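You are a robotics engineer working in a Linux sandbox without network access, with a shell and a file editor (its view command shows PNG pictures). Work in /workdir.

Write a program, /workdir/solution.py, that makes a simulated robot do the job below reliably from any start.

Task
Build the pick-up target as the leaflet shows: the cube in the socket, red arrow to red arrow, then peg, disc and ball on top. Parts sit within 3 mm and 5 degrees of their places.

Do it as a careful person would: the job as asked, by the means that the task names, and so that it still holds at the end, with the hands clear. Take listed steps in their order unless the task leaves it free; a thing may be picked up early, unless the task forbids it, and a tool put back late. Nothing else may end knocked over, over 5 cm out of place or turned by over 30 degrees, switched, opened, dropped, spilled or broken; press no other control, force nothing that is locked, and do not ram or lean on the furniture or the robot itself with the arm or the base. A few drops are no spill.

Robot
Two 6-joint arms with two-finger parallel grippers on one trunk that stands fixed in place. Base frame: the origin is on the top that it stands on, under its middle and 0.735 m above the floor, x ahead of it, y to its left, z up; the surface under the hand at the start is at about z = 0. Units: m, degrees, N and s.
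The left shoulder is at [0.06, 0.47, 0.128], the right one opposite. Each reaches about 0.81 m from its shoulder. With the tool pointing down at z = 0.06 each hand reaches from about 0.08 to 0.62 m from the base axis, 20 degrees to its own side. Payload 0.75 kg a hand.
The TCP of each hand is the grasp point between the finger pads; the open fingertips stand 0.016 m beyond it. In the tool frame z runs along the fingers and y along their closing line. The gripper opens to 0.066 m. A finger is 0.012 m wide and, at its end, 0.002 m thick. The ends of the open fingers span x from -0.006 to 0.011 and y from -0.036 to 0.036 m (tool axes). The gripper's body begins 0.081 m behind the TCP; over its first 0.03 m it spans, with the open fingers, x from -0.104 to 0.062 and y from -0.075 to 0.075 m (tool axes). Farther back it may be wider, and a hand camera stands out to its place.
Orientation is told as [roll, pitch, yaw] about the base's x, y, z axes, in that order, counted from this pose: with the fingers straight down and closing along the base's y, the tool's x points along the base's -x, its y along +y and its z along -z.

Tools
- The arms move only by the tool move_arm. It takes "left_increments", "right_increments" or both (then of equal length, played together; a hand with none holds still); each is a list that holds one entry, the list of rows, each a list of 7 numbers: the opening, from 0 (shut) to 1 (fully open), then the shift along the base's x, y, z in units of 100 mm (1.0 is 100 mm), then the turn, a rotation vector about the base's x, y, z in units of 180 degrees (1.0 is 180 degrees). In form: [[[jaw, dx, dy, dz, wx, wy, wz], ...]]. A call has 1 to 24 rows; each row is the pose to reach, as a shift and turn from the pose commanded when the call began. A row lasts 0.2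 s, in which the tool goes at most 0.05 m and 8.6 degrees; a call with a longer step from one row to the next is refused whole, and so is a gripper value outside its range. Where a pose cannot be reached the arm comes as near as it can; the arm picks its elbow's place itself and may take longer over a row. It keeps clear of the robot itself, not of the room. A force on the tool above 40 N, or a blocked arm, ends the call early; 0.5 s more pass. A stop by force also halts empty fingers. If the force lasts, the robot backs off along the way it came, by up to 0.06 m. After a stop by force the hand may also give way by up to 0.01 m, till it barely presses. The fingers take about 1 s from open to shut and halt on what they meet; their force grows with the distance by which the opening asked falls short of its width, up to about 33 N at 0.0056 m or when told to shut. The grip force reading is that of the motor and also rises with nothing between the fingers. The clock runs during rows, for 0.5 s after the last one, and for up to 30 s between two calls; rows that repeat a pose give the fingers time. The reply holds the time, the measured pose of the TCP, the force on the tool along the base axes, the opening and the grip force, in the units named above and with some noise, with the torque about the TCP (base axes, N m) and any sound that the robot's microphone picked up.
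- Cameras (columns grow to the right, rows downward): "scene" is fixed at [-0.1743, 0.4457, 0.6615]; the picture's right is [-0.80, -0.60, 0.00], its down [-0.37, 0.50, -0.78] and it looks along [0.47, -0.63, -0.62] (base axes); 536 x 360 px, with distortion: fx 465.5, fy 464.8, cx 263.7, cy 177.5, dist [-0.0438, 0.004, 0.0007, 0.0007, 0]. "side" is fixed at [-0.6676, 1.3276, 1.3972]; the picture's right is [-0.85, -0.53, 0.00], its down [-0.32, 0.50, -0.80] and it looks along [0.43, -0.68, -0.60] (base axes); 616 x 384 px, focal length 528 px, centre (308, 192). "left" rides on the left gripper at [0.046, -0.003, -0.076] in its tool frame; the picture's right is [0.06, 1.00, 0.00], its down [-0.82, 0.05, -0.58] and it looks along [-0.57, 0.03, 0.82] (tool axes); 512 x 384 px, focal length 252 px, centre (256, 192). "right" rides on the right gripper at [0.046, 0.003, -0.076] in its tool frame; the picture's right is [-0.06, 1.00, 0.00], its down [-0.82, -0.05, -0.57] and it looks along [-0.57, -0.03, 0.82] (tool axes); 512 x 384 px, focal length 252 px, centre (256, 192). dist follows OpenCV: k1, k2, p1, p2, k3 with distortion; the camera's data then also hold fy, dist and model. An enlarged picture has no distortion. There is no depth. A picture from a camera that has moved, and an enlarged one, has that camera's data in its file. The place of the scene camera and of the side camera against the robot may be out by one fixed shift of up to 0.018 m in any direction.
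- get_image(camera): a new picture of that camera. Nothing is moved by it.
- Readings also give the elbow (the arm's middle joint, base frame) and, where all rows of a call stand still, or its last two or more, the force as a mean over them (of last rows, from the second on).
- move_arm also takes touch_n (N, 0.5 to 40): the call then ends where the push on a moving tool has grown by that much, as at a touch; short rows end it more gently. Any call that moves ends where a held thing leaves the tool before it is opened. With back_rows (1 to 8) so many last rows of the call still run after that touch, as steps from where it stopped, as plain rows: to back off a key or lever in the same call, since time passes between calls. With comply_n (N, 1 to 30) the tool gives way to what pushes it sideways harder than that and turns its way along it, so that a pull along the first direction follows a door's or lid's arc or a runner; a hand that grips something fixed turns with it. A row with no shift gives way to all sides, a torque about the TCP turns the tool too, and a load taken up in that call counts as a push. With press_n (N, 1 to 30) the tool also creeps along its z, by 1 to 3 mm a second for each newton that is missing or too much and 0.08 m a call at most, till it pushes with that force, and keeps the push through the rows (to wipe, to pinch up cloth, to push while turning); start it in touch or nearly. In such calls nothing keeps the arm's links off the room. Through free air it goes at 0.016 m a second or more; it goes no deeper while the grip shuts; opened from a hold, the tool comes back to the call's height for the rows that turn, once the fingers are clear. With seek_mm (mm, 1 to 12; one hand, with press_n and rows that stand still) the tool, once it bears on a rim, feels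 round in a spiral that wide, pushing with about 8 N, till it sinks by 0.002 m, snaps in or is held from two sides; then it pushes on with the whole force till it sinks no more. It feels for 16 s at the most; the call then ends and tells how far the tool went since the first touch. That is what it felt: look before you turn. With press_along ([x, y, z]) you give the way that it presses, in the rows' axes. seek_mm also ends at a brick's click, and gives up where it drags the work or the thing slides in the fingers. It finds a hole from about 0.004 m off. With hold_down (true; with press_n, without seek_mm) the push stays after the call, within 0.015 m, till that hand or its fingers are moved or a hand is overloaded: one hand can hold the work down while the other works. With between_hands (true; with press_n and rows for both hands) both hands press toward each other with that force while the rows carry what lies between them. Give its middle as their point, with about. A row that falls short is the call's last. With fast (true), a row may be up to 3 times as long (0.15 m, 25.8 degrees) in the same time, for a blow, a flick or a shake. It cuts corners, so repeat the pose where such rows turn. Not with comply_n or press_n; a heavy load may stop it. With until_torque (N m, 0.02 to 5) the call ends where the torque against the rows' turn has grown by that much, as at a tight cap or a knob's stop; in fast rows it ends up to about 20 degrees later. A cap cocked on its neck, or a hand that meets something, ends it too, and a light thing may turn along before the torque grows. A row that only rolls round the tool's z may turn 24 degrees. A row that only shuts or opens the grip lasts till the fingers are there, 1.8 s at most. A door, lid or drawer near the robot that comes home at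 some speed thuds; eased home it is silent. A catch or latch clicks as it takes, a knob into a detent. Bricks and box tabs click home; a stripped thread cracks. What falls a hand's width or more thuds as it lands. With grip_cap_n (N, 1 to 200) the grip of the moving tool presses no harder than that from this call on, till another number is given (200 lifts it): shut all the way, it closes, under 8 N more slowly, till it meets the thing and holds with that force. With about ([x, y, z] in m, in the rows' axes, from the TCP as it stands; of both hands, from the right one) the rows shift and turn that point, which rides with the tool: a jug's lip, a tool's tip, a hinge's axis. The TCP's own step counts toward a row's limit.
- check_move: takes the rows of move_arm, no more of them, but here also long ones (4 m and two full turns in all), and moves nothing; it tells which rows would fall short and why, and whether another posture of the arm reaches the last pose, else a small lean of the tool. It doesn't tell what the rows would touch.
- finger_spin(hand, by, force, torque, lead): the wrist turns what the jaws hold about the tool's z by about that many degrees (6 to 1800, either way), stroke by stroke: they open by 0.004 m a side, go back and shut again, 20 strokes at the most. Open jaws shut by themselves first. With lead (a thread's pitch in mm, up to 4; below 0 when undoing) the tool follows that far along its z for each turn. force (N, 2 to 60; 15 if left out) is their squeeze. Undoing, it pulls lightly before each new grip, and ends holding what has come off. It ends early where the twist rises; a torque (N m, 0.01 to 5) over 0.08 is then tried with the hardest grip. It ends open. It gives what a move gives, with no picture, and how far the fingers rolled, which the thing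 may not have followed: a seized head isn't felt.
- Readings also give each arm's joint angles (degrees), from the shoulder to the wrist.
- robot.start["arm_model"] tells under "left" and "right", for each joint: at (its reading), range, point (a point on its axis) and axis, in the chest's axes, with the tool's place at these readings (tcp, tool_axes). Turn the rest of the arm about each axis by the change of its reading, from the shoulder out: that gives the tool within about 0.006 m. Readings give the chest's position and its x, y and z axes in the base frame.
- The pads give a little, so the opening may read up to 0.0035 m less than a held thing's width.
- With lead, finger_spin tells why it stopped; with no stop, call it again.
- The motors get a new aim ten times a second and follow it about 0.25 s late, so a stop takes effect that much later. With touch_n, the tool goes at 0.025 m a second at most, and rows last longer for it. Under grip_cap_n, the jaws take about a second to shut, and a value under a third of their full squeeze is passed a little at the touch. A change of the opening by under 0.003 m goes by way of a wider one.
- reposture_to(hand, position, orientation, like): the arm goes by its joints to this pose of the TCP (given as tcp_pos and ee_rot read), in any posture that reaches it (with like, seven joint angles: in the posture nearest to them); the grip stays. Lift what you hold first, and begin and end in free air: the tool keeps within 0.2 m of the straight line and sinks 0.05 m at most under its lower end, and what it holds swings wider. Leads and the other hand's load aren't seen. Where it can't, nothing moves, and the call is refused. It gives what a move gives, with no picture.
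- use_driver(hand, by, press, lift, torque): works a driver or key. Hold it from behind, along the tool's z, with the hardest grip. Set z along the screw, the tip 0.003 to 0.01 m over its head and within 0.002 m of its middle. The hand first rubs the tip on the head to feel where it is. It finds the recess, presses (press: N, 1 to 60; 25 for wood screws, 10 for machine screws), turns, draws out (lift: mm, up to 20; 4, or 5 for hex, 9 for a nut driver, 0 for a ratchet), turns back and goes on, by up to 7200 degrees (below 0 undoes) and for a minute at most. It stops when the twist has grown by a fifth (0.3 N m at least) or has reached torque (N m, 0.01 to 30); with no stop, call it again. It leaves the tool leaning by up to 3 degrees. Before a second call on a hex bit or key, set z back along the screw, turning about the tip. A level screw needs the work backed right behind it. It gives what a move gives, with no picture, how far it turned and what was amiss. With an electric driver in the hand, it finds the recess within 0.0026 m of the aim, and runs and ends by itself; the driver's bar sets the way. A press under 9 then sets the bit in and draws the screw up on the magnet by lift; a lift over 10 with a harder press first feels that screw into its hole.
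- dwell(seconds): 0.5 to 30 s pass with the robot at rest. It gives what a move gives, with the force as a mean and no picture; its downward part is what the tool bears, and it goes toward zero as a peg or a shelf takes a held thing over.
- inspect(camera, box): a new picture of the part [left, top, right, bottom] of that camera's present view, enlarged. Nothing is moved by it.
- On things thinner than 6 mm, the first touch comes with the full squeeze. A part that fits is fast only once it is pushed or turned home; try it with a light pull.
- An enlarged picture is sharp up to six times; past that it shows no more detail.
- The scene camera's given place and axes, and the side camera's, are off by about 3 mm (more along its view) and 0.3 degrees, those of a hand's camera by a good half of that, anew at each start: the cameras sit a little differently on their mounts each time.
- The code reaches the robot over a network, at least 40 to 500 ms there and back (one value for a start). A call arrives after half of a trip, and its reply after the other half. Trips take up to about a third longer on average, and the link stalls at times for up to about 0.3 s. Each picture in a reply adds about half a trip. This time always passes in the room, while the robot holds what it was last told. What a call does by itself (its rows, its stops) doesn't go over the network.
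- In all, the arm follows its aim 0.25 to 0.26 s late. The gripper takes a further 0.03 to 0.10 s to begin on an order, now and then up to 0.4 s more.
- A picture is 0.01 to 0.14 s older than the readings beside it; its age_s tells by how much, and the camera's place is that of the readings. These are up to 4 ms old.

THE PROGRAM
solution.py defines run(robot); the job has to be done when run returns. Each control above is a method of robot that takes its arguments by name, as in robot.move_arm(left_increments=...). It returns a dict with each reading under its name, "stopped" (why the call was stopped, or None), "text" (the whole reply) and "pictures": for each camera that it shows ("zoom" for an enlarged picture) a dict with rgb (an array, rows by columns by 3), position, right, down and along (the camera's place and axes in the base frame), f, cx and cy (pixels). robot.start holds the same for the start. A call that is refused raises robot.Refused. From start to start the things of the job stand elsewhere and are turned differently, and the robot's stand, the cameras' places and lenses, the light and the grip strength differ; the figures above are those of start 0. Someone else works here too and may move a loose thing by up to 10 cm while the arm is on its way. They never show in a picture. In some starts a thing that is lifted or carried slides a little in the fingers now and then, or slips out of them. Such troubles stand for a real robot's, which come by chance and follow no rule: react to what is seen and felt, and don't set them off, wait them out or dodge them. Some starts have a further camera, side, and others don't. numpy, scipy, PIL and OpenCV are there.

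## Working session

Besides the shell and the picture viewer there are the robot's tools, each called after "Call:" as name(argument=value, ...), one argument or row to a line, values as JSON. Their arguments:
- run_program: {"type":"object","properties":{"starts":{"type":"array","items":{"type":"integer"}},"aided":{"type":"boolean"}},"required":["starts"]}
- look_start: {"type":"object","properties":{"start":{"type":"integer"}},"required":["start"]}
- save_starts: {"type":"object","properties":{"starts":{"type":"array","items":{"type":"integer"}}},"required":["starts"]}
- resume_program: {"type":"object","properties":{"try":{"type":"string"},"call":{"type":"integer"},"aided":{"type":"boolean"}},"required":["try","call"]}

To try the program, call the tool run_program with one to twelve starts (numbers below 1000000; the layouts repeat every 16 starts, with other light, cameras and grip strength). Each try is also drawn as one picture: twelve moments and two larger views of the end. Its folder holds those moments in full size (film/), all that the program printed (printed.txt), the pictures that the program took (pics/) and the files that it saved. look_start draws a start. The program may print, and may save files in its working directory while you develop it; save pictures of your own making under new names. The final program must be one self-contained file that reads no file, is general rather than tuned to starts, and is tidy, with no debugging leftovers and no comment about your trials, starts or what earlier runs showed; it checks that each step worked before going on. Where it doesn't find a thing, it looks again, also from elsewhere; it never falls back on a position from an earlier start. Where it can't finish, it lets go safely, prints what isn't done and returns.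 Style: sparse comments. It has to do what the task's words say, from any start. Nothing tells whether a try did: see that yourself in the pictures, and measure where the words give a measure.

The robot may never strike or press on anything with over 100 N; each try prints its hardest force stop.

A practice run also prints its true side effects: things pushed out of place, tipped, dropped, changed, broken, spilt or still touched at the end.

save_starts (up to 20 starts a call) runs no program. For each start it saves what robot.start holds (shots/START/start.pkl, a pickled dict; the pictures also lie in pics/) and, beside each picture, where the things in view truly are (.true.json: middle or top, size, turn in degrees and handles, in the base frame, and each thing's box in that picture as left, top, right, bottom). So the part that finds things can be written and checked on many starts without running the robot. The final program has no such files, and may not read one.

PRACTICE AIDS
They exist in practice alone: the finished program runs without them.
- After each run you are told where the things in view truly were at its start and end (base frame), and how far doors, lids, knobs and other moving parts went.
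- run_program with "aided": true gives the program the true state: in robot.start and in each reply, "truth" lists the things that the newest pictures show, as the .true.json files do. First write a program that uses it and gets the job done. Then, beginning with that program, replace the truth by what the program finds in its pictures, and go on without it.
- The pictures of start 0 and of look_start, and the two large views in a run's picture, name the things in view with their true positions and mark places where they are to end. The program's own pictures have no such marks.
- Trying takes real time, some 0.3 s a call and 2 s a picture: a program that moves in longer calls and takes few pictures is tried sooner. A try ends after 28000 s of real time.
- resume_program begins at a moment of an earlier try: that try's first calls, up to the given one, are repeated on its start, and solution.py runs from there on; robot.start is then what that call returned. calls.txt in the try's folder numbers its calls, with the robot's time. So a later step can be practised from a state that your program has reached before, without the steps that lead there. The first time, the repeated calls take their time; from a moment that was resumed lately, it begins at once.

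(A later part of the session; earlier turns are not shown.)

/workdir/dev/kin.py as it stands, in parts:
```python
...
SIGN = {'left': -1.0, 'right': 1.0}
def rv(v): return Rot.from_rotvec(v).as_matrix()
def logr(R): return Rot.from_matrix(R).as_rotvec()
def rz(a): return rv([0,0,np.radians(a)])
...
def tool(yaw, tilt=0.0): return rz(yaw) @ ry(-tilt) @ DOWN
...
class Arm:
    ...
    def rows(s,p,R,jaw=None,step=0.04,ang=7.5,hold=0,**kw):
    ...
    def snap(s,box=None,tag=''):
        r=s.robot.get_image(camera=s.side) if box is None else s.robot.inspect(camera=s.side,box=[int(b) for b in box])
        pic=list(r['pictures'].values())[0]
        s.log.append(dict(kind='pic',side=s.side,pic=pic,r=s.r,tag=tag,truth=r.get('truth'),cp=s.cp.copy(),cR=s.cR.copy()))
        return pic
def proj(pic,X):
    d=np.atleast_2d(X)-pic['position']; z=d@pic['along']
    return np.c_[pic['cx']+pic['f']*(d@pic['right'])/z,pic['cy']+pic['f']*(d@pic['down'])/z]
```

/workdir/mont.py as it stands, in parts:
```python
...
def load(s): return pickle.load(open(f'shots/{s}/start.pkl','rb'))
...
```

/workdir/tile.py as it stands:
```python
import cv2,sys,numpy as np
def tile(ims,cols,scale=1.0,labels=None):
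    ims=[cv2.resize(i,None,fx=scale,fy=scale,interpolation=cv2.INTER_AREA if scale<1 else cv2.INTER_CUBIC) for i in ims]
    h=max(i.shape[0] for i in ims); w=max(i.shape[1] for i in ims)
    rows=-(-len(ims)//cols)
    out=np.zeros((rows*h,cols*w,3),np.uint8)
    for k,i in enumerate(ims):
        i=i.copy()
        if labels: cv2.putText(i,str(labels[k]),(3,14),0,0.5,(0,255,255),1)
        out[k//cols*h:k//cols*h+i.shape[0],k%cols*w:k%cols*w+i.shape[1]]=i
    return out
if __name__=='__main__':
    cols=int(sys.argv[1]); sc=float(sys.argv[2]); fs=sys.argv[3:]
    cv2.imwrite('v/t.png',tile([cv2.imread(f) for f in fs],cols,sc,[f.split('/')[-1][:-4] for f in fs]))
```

Call:
run_program(
  starts=[8],
  aided=true,
)

```text
start 8: the program ran to its end; ended at 129 s after 186 calls; force stops 0; side effects: none; picture: runs/004_start8/film.png
truly, at the start (base frame, m): drilled cube middle [0.162, 0.189, 0.025], turned 94.0 degrees; round peg middle [0.255, -0.212, 0.048], turned 90.0 degrees; cup disc middle [0.247, 0.195, 0.013], turned -7.0 degrees; hard ball middle [0.318, -0.159, 0.025], turned 150.0 degrees; leaflet middle [0.48, -0.077, 0.133], turned -93.0 degrees; tennis ball middle [0.565, -0.45, 0.033], turned -90.0 degrees; camera middle [0.535, 0.45, 0.044], turned -65.0 degrees; clipboard middle [0.365, -0.57, 0.009], turned -93.0 degrees
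truly, at the end (base frame, m): drilled cube middle [0.162, 0.189, 0.025], turned 94.0 degrees; round peg middle [0.255, -0.212, 0.048], turned 90.0 degrees; cup disc middle [0.247, 0.195, 0.013], turned -7.0 degrees; hard ball middle [0.318, -0.159, 0.025], turned 150.0 degrees; clipboard middle [0.365, -0.57, 0.009], turned -93.0 degrees; camera middle [0.535, 0.45, 0.044], turned -65.0 degrees; tennis ball middle [0.565, -0.45, 0.033], turned -90.0 degrees
.2] [-0.3  1.2  0.1] [-2.4, -4.1, -3.1]
right 0 -1 [0.1 0.1 0.2] [ 0.8 -0.8 -3. ] [-0.3  1.2  0.1] [-0.3, -1.7, -2.4]
right 0 -1 [-1.5  0.7 -0.1] [ 1.3 -0.1 -3.1] [-0.2  1.1  0.2] [1.9, 3.6, 0.0]
right 0 -1 [-1.9  0.8  0.1] [ 1.4  0.7 -3. ] [-0.2  1.1  0.2] [2.0, 3.4, -0.6]
right 0 -1 [-1.2  0.1 -1. ] [ 2.2  0.8 -4. ] [-0.4  1.2  0.2] [5.9, 8.8, 2.3]
right 0 -1 [-3.2  0.3 -1.5] [ 1.   1.1 -5.5] [-0.6  1.3  0.2] [5.0, 10.8, 2.7]
right 0 -1 [-0.7  0.3  0.6] [ 2.3  1.4 -4.9] [-0.5  1.2  0.2] [5.0, 9.3, 3.0]
right 0 1 [ 0.  -0.2  0. ] [ 0.3  1.2 -4.9] [-0.5  1.2  0.2] [2.1, 5.7, -0.2]
right 0 1 [ 1.  -0.8  0.1] [-0.7  0.4 -4.8] [-0.6  1.2  0.1] [0.3, -0.5, -3.2]
right 1 1 [0.1 0.1 0.3] [-0.6 -1.5 -4.5] [-0.6  1.2  0.1] [-2.4, -3.4, -4.0]
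right 1 1 [1.  1.8 4.1] [ 0.4 -1.7 -0.4] [-0.   0.9  0.1] [-2.8, -6.8, -4.1]
right 1 1 [-0.1  1.8  1.2] [ 0.3 -1.9  0.8] [0.2 0.8 0.2] [-3.6, -8.6, -4.6]
right 1 1 [-0.1  1.6  0.6] [ 0.2 -2.3  1.4] [0.2 0.8 0.1] [-3.7, -7.9, -4.1]
right 1 -1 [0.  0.2 0.1] [ 0.2 -0.1  1.5] [0.2 0.8 0.1] [0.9, 1.6, 2.3]
right 1 -1 [-0.5 -0.7 -1.8] [-0.3  1.2 -0.3] [-0.   0.9  0.1] [2.4, 6.8, 3.1]
right 1 -1 [-0.3 -1.1 -2.3] [-0.6  2.1 -2.6] [-0.3  1.   0.1] [3.7, 7.8, 2.8]
right 1 -1 [ 0.7 -1.7 -2.6] [ 0.1  2.4 -5.2] [-0.6  1.2  0.1] [5.9, 10.4, 3.1]
right 1 -1 [-0.4 -2.4  0.5] [-0.3  2.  -4.7] [-0.6  1.2  0.1] [4.5, 10.0, 4.1]
right 1 -1 [-0.1 -2.3 -0.6] [-0.4  1.7 -5.3] [-0.6  1.2  0.1] [4.0, 10.8, 2.4]
right 1 1 [ 0.  -0.1  0. ] [-0.4 -0.4 -5.3] [-0.6  1.2  0.1] [0.3, 0.7, -2.7]
right 1 1 [0.5 1.2 2.7] [ 0.1 -1.2 -2.6] [-0.3  1.   0.1] [-2.2, -6.1, -5.1]
right 2 1 [-0.3 -0.1  0.9] [-0.2 -1.3 -3.7] [-0.4  1.1  0.1] [-2.2, -3.5, -4.1]
right 2 1 [0.3 0.2 2.4] [ 0.1 -1.1 -3.3] [-0.3  1.   0.1] [-2.2, -5.5, -4.6]
right 2 1 [ 0.  -0.1  2.4] [ 0.1 -1.2 -2.9] [-0.3  1.   0.1] [-2.0, -2.8, -3.7]
right 2 1 [ 0.  -0.2  1.3] [ 0.1 -1.4 -3.6] [-0.4  1.1  0.1] [-3.1, -4.2, -4.2]
right 2 -1 [0.  0.7 0.9] [ 0.1 -0.7 -0.7] [-0.2  1.   0.1] [1.3, 2.7, 2.0]
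right 2 -1 [0.5 0.9 0. ] [0.6 0.2 1.3] [0.1 0.9 0.1] [2.7, 4.4, 3.3]
right 2 -1 [ 0.3  0.1 -1. ] [0.9 0.3 2.3] [0.2 0.8 0.1] [2.4, 4.7, 3.3]
right 2 -1 [-0.1  0.3 -2. ] [0.8 0.6 2.3] [0.3 0.8 0.1] [2.2, 3.6, 3.2]
right 2 -1 [-0.5 -0.5 -3.2] [0.3 0.1 1.1] [0.1 0.9 0.2] [2.1, 4.6, 4.0]
right 2 -1 [ 0.3  0.2 -1.1] [0.6 0.3 2. ] [0.1 0.9 0.2] [3.1, 3.6, 3.9]
right 2 1 [ 0.  -0.1 -0.1] [ 0.6  0.2 -0.1] [0.1 0.9 0.2] [-0.5, 1.6, -0.5]
right 2 1 [-0.6 -0.9  0. ] [ 0.  -0.7 -2.1] [-0.2  1.   0.2] [-1.0, -2.0, -2.8]
```

```bash
cd /workdir; grep -v '^\(left\|right\) [012] ' runs/004_start8/printed.txt; grep '^left [012] ' runs/004_start8/printed.txt | head -36; python3 - <<'E'
import pickle,cv2
from tile import tile
L=pickle.load(open('runs/004_start8/log.pkl','rb'))
ims=[l['pic']['rgb'][...,::-1] for l in L if l['kind']=='scene' or l.get('tag')=='big']
cv2.imwrite('v/t.png',tile(ims,5,0.7,list(range(len(ims)))))
E
```

```text
left [-0.8  1.8 -1.1] [-0.   1.  -0.3] [69.5 21.9 67.5  1.2 70.9 -0.7] [-0.4  0.   0.4] [-0.  0. -0.] [-3.5, 9.3, -3.7]
left [-0.6  0.   3.4] [-0.4  0.8 -0.4] [69.5 23.3 78.   1.3 58.6 -1.1] [0.1 0.2 0.3] [ 0. -0. -0.] [0.5, -2.1, 3.5]
left [-1.  -0.2 -8.2] [ 1.   1.1 -0.7] [ 69.5  11.4 100.7   1.9  34.3  -2.1] [ 0.4  0.5 -0.6] [ 0.1 -0.   0. ] [3.7, -8.7, -1.0]
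left [-1.3  2.6 -0.8] [ 0.1  1.1 -0.4] [69.5 14.1 85.   1.3 61.4 -1. ] [-0.4 -0.2 -0.4] [-0.  0. -0.] [-2.4, 7.7, -2.4]
left [-0.8  2.4 -1.5] [ 0.1  1.  -0.3] [69.5 29.4 67.   1.2 64.1 -0.9] [-0.2  0.  -0. ] [ 0.1 -0.  -0.1] [-3.9, 10.1, -3.2]
left [  1.6   0.2 -11.8] [ 0.9  0.4 -0. ] [69.6 23.7 74.4  0.2 63.  39.6] [ 0.2  0.2 -0.6] [ 0.1  0.1 -0.1] [4.0, -10.3, 1.4]
left [-1.8  1.7 -9.5] [ 1.4  1.6 -0.5] [ 69.5  23.5  73.9   1.3  64.4 -41.1] [0.3 0.4 0.6] [-0.  -0.1 -0. ] [-0.3, 3.6, -4.0]
left [-1.1  0.5  3.4] [ 0.1  1.1 -0.5] [ 69.5  23.9  78.9   1.4  57.7 -41.3] [-0.   0.5  0.1] [ 0. -0. -0.] [0.0, -1.4, 3.7]
left [  1.   -0.1 -15.3] [ 1.5  1.2 -0.2] [69.4 23.6 67.4  0.9 70.9 -0.7] [ 0.3  0.5 -0.7] [ 0.1  0.  -0. ] [0.8, -0.3, -4.5]
right [-0.7 -2.7  0.3] [ 0.2  0.7 -0.1] [64.1 12.  79.8  0.7 88.4 -0.4] [-0.2  0.5 -0.3] [-0.1  0.   0.1] [-3.4, -8.4, -4.2]
right [0.4 0.2 6.2] [0.7 0.5 0.1] [64.1 13.8 89.6  0.7 76.3 -0.7] [-0.2 -0.2 -0.3] [-0.1  0.   0. ] [0.5, 1.9, 3.6]
right [-0.2  0.2 -2.9] [-0.4  1.   0.3] [ 64.    0.  108.9   1.1  56.9  -1.2] [ 0.2 -0.   0.2] [-0. -0.  0.] [4.1, 7.9, 0.2]
right [-0.1 -2.5  1.5] [ 0.3  0.7 -0.3] [63.9  4.7 95.   0.8 80.3 -0.6] [-0.1 -0.2  0.4] [ 0.  -0.   0.2] [-3.3, -6.3, -3.6]
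right [-0.4 -2.9  0.7] [ 0.3  0.8 -0.3] [64.  19.  80.9  0.8 80.2 -0.4] [-0.2 -0.2  0.3] [-0.  -0.   0.1] [-3.2, -8.2, -2.8]
right [ 0.9  1.1 -4.9] [-0.4  0.2 -0.1] [64.4 13.8 85.8  0.1 80.8 40. ] [-0.2  0.3  0.3] [ 0.1  0.  -0. ] [4.2, 9.7, -0.1]
right [-1.5 -1.9 -3.7] [-0.6  1.6 -0.1] [ 64.   13.6  85.9   1.1  81.8 -40.7] [ 0.  -0.   0.2] [-0.1 -0.   0.1] [-1.5, -3.8, -3.3]
right [-0.4 -0.1  5.7] [ 0.1  1.2 -0.1] [ 64.   14.7  90.4   1.1  75.4 -40.8] [-0.2 -0.2 -0.4] [-0.1  0.   0.1] [-0.4, 2.2, 3.1]
right [ 0.  -0.5 -9. ] [-1.1  1.5  0.4] [64.  13.5 79.5  0.9 88.7 -0.9] [-0.1 -0.1 -0.5] [-0.1  0.1 -0. ] [0.3, 1.9, -4.6]
left 0 1 [ 0.3 -0.4  1.5] [ -0.7  -0.5 -13.8] [ 1.3  1.2 -0.2] [-0.5, 0.0, -3.4]
left 0 1 [1.  0.5 0.8] [ -1.7   0.  -13. ] [ 1.2  1.1 -0.3] [0.2, -0.4, -4.0]
left 0 1 [1.9 0.1 1.4] [ -1.8   0.1 -11.6] [ 1.   1.  -0.2] [-2.4, 1.8, -3.8]
left 0 1 [2.3 0.2 2.2] [-1.5  0.3 -9.4] [ 0.9  0.9 -0.3] [-1.7, 4.4, -4.4]
left 0 -1 [ 0.  -0.1  0.4] [ 0.5  0.2 -9. ] [ 0.8  0.9 -0.3] [-1.1, 3.7, -3.5]
left 0 -1 [-0.3  0.2  0.2] [ 2.2  0.4 -8.8] [ 0.8  0.9 -0.1] [0.7, 1.2, -2.5]
left 0 -1 [-3.  -1.5  0.4] [ 1.2 -1.1 -8.4] [ 0.8  1.  -0.2] [3.5, -8.7, 1.4]
left 0 -1 [-1.1  0.2 -0.9] [ 2.1 -0.9 -9.3] [ 0.9  1.  -0.2] [3.8, -10.4, 3.3]
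left 0 -1 [-2.1 -0.2 -1.1] [  2.   -1.1 -10.4] [ 1.   1.1 -0.2] [4.2, -10.6, 2.5]
left 0 -1 [-1.9  0.6 -1.1] [  2.1  -0.5 -11.5] [ 1.2  1.1 -0.2] [5.4, -12.4, 2.3]
left 0 1 [-0.1  0.   0.1] [  0.   -0.5 -11.4] [ 1.2  1.1 -0.2] [3.1, -8.6, 1.0]
left 0 1 [0.9 0.4 0.1] [ -1.1  -0.1 -11.3] [ 1.1  1.  -0.2] [-0.3, -0.6, -1.4]
left 1 1 [0.3 0.2 0.4] [ -0.8  -1.9 -10.9] [ 1.1  1.  -0.2] [4.6, -11.4, 1.4]
left 1 1 [ 0.6  1.9 -0.6] [ -0.2  -2.  -11.5] [ 1.2  1.  -0.2] [4.3, -12.9, 2.5]
left 1 1 [-0.7  2.1  0.4] [ -0.9  -1.9 -11.1] [ 1.2  1.  -0.2] [5.0, -12.3, 1.6]
left 1 1 [0.7 2.3 0.1] [ -0.2  -1.6 -11. ] [ 1.2  1.  -0.2] [4.6, -13.0, 3.0]
left 1 -1 [-0.2  0.5  0.3] [ -0.4   0.9 -10.7] [ 1.1  1.  -0.2] [0.2, -1.9, -2.0]
left 1 -1 [ 0.6 -1.3  3.3] [ 0.2  1.6 -7.4] [ 0.7  0.9 -0.2] [-2.4, 4.4, -3.4]
left 1 -1 [ 0.3 -1.2  3.5] [ 0.5  2.4 -3.9] [ 0.4  0.7 -0.2] [-3.5, 6.8, -3.9]
left 1 -1 [ 0.6 -1.7  3.2] [ 1.1  2.7 -0.7] [ 0.1  0.6 -0.1] [-3.2, 9.8, -3.6]
left 1 -1 [ 0.  -2.2 -1.5] [ 1.1  2.5 -2.2] [ 0.1  0.6 -0.1] [-2.6, 9.8, -4.3]
left 1 -1 [-0.2 -2.   1. ] [ 0.9  2.5 -1.2] [ 0.1  0.7 -0.2] [-3.9, 10.0, -5.3]
left 1 1 [ 0.  -0.1  0. ] [ 0.9  0.4 -1.2] [ 0.1  0.7 -0.2] [0.8, -1.7, 1.5]
left 1 1 [-0.4  1.1 -2.9] [ 0.5 -0.5 -4.1] [ 0.4  0.9 -0.2] [1.9, -7.9, 3.0]
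left 2 1 [ 0.   0.1 -0.2] [ 0.5 -0.4 -6.3] [ 0.4  0.9 -0.2] [-0.1, -1.4, -1.0]
left 2 1 [-0.3  1.5 -0.3] [ 0.2  1.1 -8.6] [ 0.8  1.  -0.2] [-1.3, 3.8, -3.8]
left 2 1 [-0.2  0.3  0.8] [ 0.   1.4 -9.8] [ 0.9  1.  -0.2] [-0.9, 4.2, -3.7]
left 2 1 [ 0.1 -0.7  4. ] [ 0.1  0.7 -7.8] [ 0.7  1.  -0.2] [-2.0, 6.1, -4.2]
left 2 -1 [ 0.1 -0.3  0.3] [ 0.2  0.4 -5.5] [ 0.6  0.9 -0.2] [1.1, -2.9, 0.9]
left 2 -1 [ 0.4 -1.   0.1] [ 0.6 -0.6 -3.4] [ 0.3  0.8 -0.2] [3.2, -4.8, 3.4]
left 2 -1 [ 0.   0.1 -2. ] [ 0.6 -0.5 -3.4] [ 0.3  0.8 -0.2] [2.6, -6.5, 2.9]
left 2 -1 [-0.1 -0.3 -2.5] [ 0.5 -0.8 -3.9] [ 0.3  0.8 -0.2] [3.1, -6.1, 3.4]
left 2 -1 [ 0.   0.4 -1.9] [ 0.5 -0.4 -3.8] [ 0.4  0.9 -0.2] [1.9, -6.0, 3.1]
left 2 -1 [-0.1  0.2 -2.1] [ 0.4 -0.2 -3.9] [ 0.4  0.9 -0.2] [2.7, -7.2, 3.8]
left 2 1 [ 0.   0.1 -0.4] [ 0.4 -0.1 -6.3] [ 0.4  0.9 -0.2] [2.0, -3.7, 0.8]
left 2 1 [-0.4  1.   0. ] [ 0.   0.9 -8.3] [ 0.7  1.  -0.2] [-1.9, 3.7, -2.9]
```

View /workdir/v/t.png

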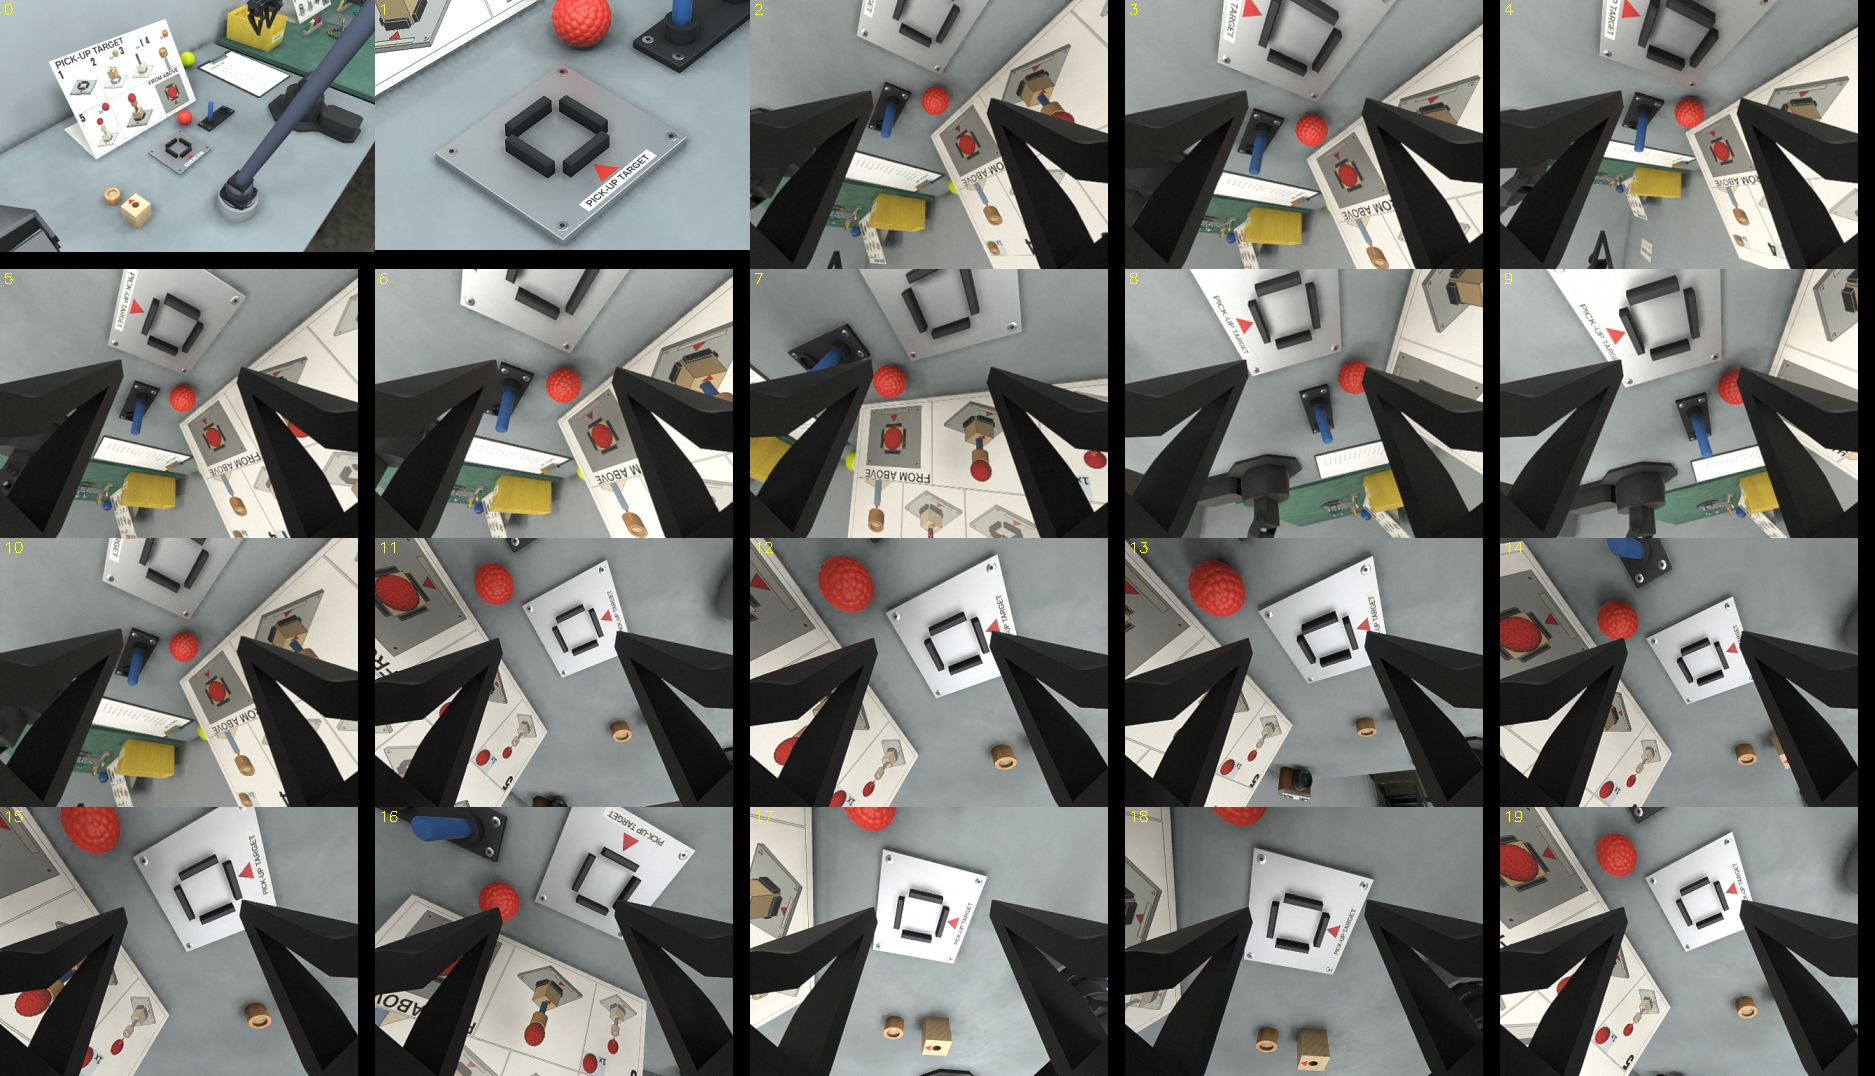

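```bash
cd /workdir; cat >> dev/kin.py <<'E'
def zoomat(a,X,size,tag=''):
    pic=a.snap(tag=tag+'full')
    u=proj(pic,X)[0]; d=np.linalg.norm(X-pic['position']); h=max(32,size/2/d*252); h=min(h,190)
    w=h*4/3
    cx=np.clip(u[0],w,512-w); cy=np.clip(u[1],h,384-h)
    return a.snap([cx-w,cy-h,cx+w,cy+h],tag=tag)
E
cat > dev/e2.py <<'E'
def run(robot):
    log=[]
    T={t['name']:np.array(t['centre']) for t in robot.start['truth']}
    A={s:Arm(robot,s,log) for s in SIGN}
    plate=np.array(T['round peg'])+[0,0.15,0]; plate[2]=0.008
    for s,a in A.items():
        a.rows(np.array([0.25,-0.47*SIGN[s],0.25]),tool(0))
    def look(a,X,yaw,tilt,dist,size,tag):
        R=tool(yaw,tilt)
        d=np.array([-0.25,0,1]); d/=np.linalg.norm(d)
        p=X-R@(np.array([0.046,0,-0.076])+d*dist)
        a.rows(p,R,hold=2)
        zoomat(a,X,size,tag)
    a=A['right']
    for yaw,tilt in [(64,0),(0,-14),(90,-14),(135,0),(64,25),(90,20)]:
        look(a,plate,yaw,tilt,0.21,0.2,'plate')
        zoomat(a,plate,0.10,'sock')
    a.rows(a.cp+[0,0,0.1],a.cR)
    for yaw,tilt in [(90,0),(45,25)]:
        look(a,T['round peg']+[0,0,0.0],yaw,tilt,0.21,0.15,'peg')
    a.rows(np.array([0.25,-0.47,0.25]),tool(0))
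    a=A['left']
    for yaw,tilt in [(-70,-14),(-60,20),(-20,10)]:
        look(a,T['drilled cube'],yaw,tilt,0.19,0.12,'cube')
    for yaw,tilt in [(-70,-14),(-60,20),(-20,10)]:
        look(a,T['cup disc'],yaw,tilt,0.17,0.09,'disc')
    pickle.dump(log,open('log.pkl','wb'))
E
cat dev/kin.py dev/e2.py > solution.py
```

```text
(no output)
```

Call:
run_program(
  starts=[8],
  aided=true,
)

```text
start 8: the program ran to its end; ended at 52 s after 58 calls; force stops 0; side effects: none; picture: runs/005_start8/film.png
truly, at the start (base frame, m): drilled cube middle [0.162, 0.189, 0.025], turned 94.0 degrees; round peg middle [0.255, -0.212, 0.048], turned 90.0 degrees; cup disc middle [0.247, 0.195, 0.013], turned -7.0 degrees; hard ball middle [0.318, -0.159, 0.025], turned 150.0 degrees; leaflet middle [0.48, -0.077, 0.133], turned -93.0 degrees; tennis ball middle [0.565, -0.45, 0.033], turned -90.0 degrees; camera middle [0.535, 0.45, 0.044], turned -65.0 degrees; clipboard middle [0.365, -0.57, 0.009], turned -93.0 degrees
truly, at the end (base frame, m): drilled cube middle [0.162, 0.189, 0.025], turned 94.0 degrees; round peg middle [0.255, -0.212, 0.048], turned 90.0 degrees; cup disc middle [0.247, 0.195, 0.013], turned -7.0 degrees; hard ball middle [0.318, -0.159, 0.025], turned 150.0 degrees; clipboard middle [0.365, -0.57, 0.009], turned -93.0 degrees; leaflet middle [0.48, -0.077, 0.133], turned -93.0 degrees; tennis ball middle [0.565, -0.45, 0.033], turned -90.0 degrees; camera middle [0.535, 0.45, 0.044], turned -65.0 degrees
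```

```bash
cd /workdir; python3 - <<'E'
import pickle,cv2
from tile import tile
L=pickle.load(open('runs/005_start8/log.pkl','rb'))
I=[i for i,l in enumerate(L) if l['kind']=='pic' and 'full' not in l['tag']]
cv2.imwrite('v/t.png',tile([L[i]['pic']['rgb'][...,::-1] for i in I],5,0.75,I))
E
```

```text
(no output)
```

View /workdir/v/t.png

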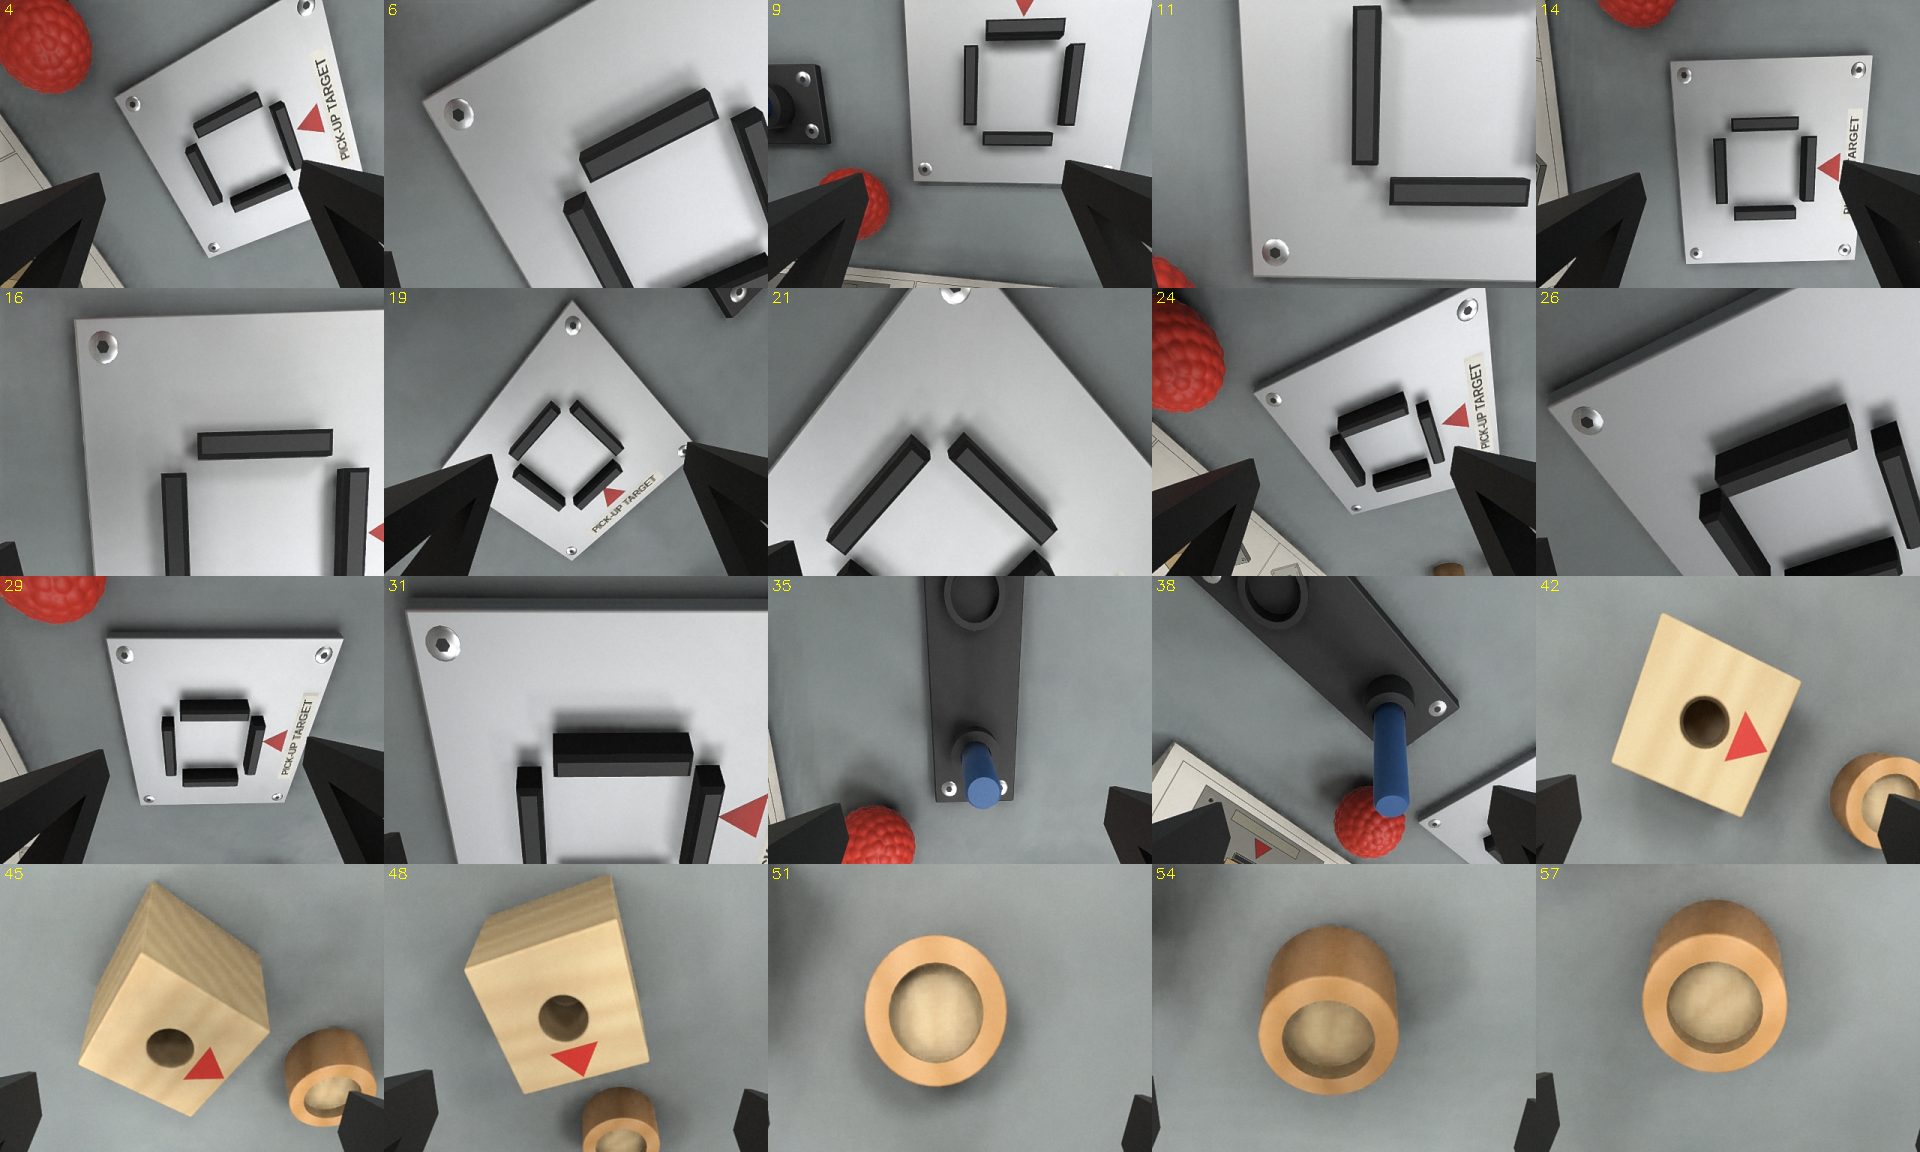

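```bash
cd /workdir; cat > dev/vis0.py <<'E'
import numpy as np, cv2
from scipy.spatial.transform import Rotation as Rot
from kin import *
def pose(R=np.eye(3),p=(0,0,0)):
    T=np.eye(4); T[:3,:3]=R; T[:3,3]=p; return T
def inv(T): return pose(T[:3,:3].T,-T[:3,:3].T@T[:3,3])
def app(T,X): return X@T[:3,:3].T+T[:3,3]
def box(lo,hi): return np.array([[x,y,z] for x in (lo[0],hi[0]) for y in (lo[1],hi[1]) for z in (lo[2],hi[2])],float)
def ring(r,z,n=48):
    a=np.arange(n)*2*np.pi/n
    return np.c_[r*np.cos(a),r*np.sin(a),np.full(n,z)]
class View:
    def __init__(s,pic):
        s.rgb=pic['rgb']; s.f=pic['f']; s.c=np.array([pic['cx'],pic['cy']])-0.5
        R=np.c_[pic['right'],pic['down'],pic['along']]; U,_,V=np.linalg.svd(R)
        s.T=pose(U@V,pic['position']); s.im=s.rgb.astype(np.float32)
        s.h,s.w=s.rgb.shape[:2]
    def px(s,C): return C[:,:2]/C[:,2:]*s.f+s.c
def sample(im,uv):
    uv=uv.astype(np.float32)
    return cv2.remap(im,uv[...,0],uv[...,1],cv2.INTER_LINEAR,borderMode=cv2.BORDER_REPLICATE)
def hull(v,T,V):
    u=v.px(app(T,V)); i=cv2.convexHull(u.astype(np.float32),returnPoints=False)[:,0]
    return i,u[i]
def depth_in(poly,u):
    e=np.roll(poly,-1,0)-poly; L=np.linalg.norm(e,axis=1); k=L>1e-6
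    n=np.c_[e[k,1],-e[k,0]]/L[k,None]
    return -(u@n.T-(poly[k]*n).sum(1)).max(1)
def outline(v,T,V,step=4):
    i,u=hull(v,T,V); e=np.roll(u,-1,0)-u; L=np.linalg.norm(e,axis=1); S=np.r_[0,np.cumsum(L)]
    n=max(8,int(S[-1]/step)); s=(np.arange(n)+0.5)*S[-1]/n; k=np.searchsorted(S,s)-1; t=(s-S[k])/L[k]
    a=i[k]; b=np.roll(i,-1)[k]
    N=np.c_[e[k,1],-e[k,0]]/L[k,None]
    corner=np.minimum(t,1-t)*L[k]
    return a,b,t,N,corner
def measure(v,u,N,rng,feat):
    o=np.arange(-rng-3,rng+3.01,0.5)
    Tn=np.c_[-N[:,1],N[:,0]]
    P=sum(sample(v.im,u[:,None]+o[None,:,None]*N[:,None]+k*Tn[:,None]) for k in (-1,0,1))/3
    F=feat(P); G=F[:,:-4]-F[:,4:]; G=G[:,4:-4]; oo=o[6:-6]
    Gw=G*(1-0.4*(oo/rng)**2); j=Gw.argmax(1); r=np.arange(len(u)); g=G[r,j]
    W=P[r[:,None],j[:,None]+np.arange(13)[None]]
    a=W[:,:2].mean(1); b=W[:,-2:].mean(1); d=a-b
    al=((W-b[:,None])*d[:,None]).sum(2)/((d*d).sum(1)[:,None]+1e-6)
    gr=np.maximum(al[:,:-1]-al[:,1:],0)**2+1e-9
    off=(gr*(np.arange(12)-5.5)*0.5).sum(1)/gr.sum(1)
    return oo[j]+off,g
FE=dict(dark=lambda P:-P.mean(-1)/100,bright=lambda P:P.mean(-1)/100,red=lambda P:(P[...,0]-P[...,1])/100,wood=lambda P:(P[...,0]-P[...,2])/60,blue=lambda P:(P[...,2]-P[...,0])/60,
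  hole=lambda P:-P.mean(-1)/100, cup=lambda P:-(P[...,0]-P[...,2])/40)
def finger_mask(v): 
    d=(cv2.GaussianBlur(v.im,(0,0),1).max(2)<75).astype(np.uint8)
    n,l=cv2.connectedComponents(d); ids=set(l[-1])-{0}
    return cv2.dilate(np.isin(l,list(ids)).astype(np.uint8),np.ones((13,13),np.uint8))
def collect(v,T,model,rng,mask=None):
    out=[]; H=[hull(v,T,m[0])[1] for m in model]
    for k,(V,feat,occ) in enumerate(model):
        if feat is None: continue
        a,b,t,N,c=outline(v,T,V); X=V[a]*(1-t[:,None])+V[b]*t[:,None]; u=v.px(app(T,X))
        ok=(u>4).all(1)&(u<[v.w-5,v.h-5]).all(1)
        for j in occ: ok&=depth_in(H[j],u)<-3
        if mask is not None: ok&=sample(mask.astype(np.float32),u[None])[0]<0.1
        if ok.sum()==0: continue
        a,b,t,N,u=a[ok],b[ok],t[ok],N[ok],u[ok]
        d,g=measure(v,u,N,rng,FE[feat]); ok=g>0.12
        out.append((k,a[ok],b[ok],t[ok],N[ok],(u+d[:,None]*N)[ok]))
    return out
def resid(v,T,model,obs):
    return np.concatenate([((v.px(app(T,model[k][0][a]*(1-t[:,None])+model[k][0][b]*t[:,None]))-u)*N).sum(1) for k,a,b,t,N,u in obs])
def step(T,x): return T@pose(rv(x[:3]),x[3:])
def coarse(v,T,model,span=60):
    im=cv2.GaussianBlur(v.im,(0,0),2); best=None
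    g=np.arange(-span,span+1,2.); S=np.stack(np.meshgrid(g,g),-1).reshape(-1,2); sc=np.zeros(len(S))
    for V,feat,occ in model:
        if feat not in('dark','red','wood','blue'): continue
        F=FE[feat](im); a,b,t,N,c=outline(v,T,V,6); u=v.px(app(T,V[a]*(1-t[:,None])+V[b]*t[:,None]))
        sc+=np.clip(sample(F,(u-2*N)[None]+S[:,None])-sample(F,(u+2*N)[None]+S[:,None]),-0.2,0.5).sum(1)
    s=S[sc.argmax()]; c=T[:3,3]; u=v.px(c[None])[0]+s; d=np.r_[(u-v.c)/v.f,1]; d/=np.linalg.norm(d); w=np.cross(c/np.linalg.norm(c),d)
    return pose(rv(w))@T
from scipy.optimize import least_squares
def fit(v,T,model,mask=None,rngs=(10,8,5,3,2)):
    for r in rngs:
        obs=collect(v,T,model,r,mask)
        x=least_squares(lambda x:np.r_[resid(v,step(T,x),model,obs),x[:3]*10,x[3:]*100],np.zeros(6),loss='cauchy',f_scale=max(0.4,r/5),x_scale=[.02]*3+[.001]*3).x
        T=step(T,x)
    return T,obs
def draw(v,T,model,obs=None,sc=2):
    im=cv2.resize(np.ascontiguousarray(v.rgb[...,::-1]),None,fx=sc,fy=sc,interpolation=cv2.INTER_CUBIC)
    for m in model:
        cv2.polylines(im,[np.round(((hull(v,T,m[0])[1]+0.5)*sc-0.5)*16).astype(np.int32)],True,(0,255,0),1,cv2.LINE_AA,4)
    return im
E
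cat > dev/c1.py <<'E'
import sys; sys.path+=['/workdir','/workdir/dev']
from vis0 import *; from tile import tile
def plate(g):
    hx,hy,gi,go,hl,h,ch,a0,a1,aw=g*1e-3
    W=np.r_[box((gi,-hl,0),(go,hl,h-ch)),box((gi+ch,-hl+ch,h),(go-ch,hl-ch,h))[::2]]
    M=[(W@rz(90*k).T,'dark',[j for j in range(4) if j!=k]) for k in range(4)]
    M.append((np.array([[-a0,0,0],[-a1,aw,0],[-a1,-aw,0]]),'red',[0,1,2,3]))
    M.append((box((-hx,-hy,0),(hx,hy,0))[::2],'bright',[0,1,2,3]))
    return M
if __name__=='__main__':
    g=np.array([70,70,26,34,22,14,1.5,40,56,9.])
    L=pickle.load(open('/workdir/runs/005_start8/log.pkl','rb'))
    Vs=[View(l['pic']) for l in L if l['kind']=='pic' and l['tag'] in('plate','sock')]
    Ts=[];Ms=[finger_mask(v) for v in Vs]
    for i,v in enumerate(Vs):
        if i%2==0:
            T=inv(v.T)@pose(p=(0.255,-0.05,0.008)); T=coarse(v,T,plate(g),90)
        T,_=fit(v,T,plate(g),Ms[i]); Ts.append(T)
    for it in range(5):
        O=[collect(v,T,plate(g),[8,5,3,2,2][it],m) for v,T,m in zip(Vs,Ts,Ms)]
        def f(x):
            gg=g+np.r_[0,x[:9]]; M=plate(gg)
            return np.concatenate([resid(v,step(T,x[9+6*(i//2):15+6*(i//2)]*1e-3),M,o) for i,(v,T,o) in enumerate(zip(Vs,Ts,O))])
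        for i in range(0,len(Ts),2): Ts[i+1]=Ts[i]
        r=least_squares(f,np.zeros(9+3*len(Vs)),loss='cauchy',f_scale=0.5,max_nfev=20); x=r.x
        g=g+np.r_[0,x[:9]]; Ts=[step(T,x[9+6*(i//2):15+6*(i//2)]*1e-3) for i,T in enumerate(Ts)]
        print(np.round(g,2),np.median(abs(r.fun)))
    for v,T in zip(Vs[::2],Ts[::2]):
        W=v.T@T; print(np.round(W[:3,3]*1000,1),np.round(np.degrees(logr(W[:3,:3])),2))
    cv2.imwrite('/workdir/v/t.png',tile([draw(v,T,plate(g)) for v,T in zip(Vs,Ts)][6:],3,0.6))
E
time python3 dev/c1.py
```

```text
[70.   70.09 25.78 33.81 21.68 18.16  6.2  37.27 53.55 10.29] 0.10979461947377658
[70.   70.07 25.79 33.84 21.69 16.96  5.31 37.44 53.56 10.17] 0.10747090406078426
[70.   70.06 25.78 33.81 21.68 16.58  4.77 37.45 53.56 10.18] 0.1092636260267116
[70.   70.07 25.78 33.8  21.67 16.61  4.71 37.46 53.56 10.18] 0.1063411011517898
[70.   70.1  25.79 33.8  21.68 16.35  4.36 37.46 53.57 10.19] 0.10458763522944957
[235.8 -24.6   9.6] [ 4.61  0.5  -2.93]
[241.2 -24.6   8.1] [ 4.21 -0.1  -3.33]
[233.2 -26.5   2.9] [ 4.63  0.4  -2.12]
[234.2 -27.5   8.9] [ 4.43  0.44 -2.88]
[240.3 -28.   19.5] [ 4.49  0.94 -3.43]
[243.9 -28.1  17.8] [ 4.15 -0.01 -4.03]
real	0m4.487s
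user	0m7.017s
sys	0m0.208s
```

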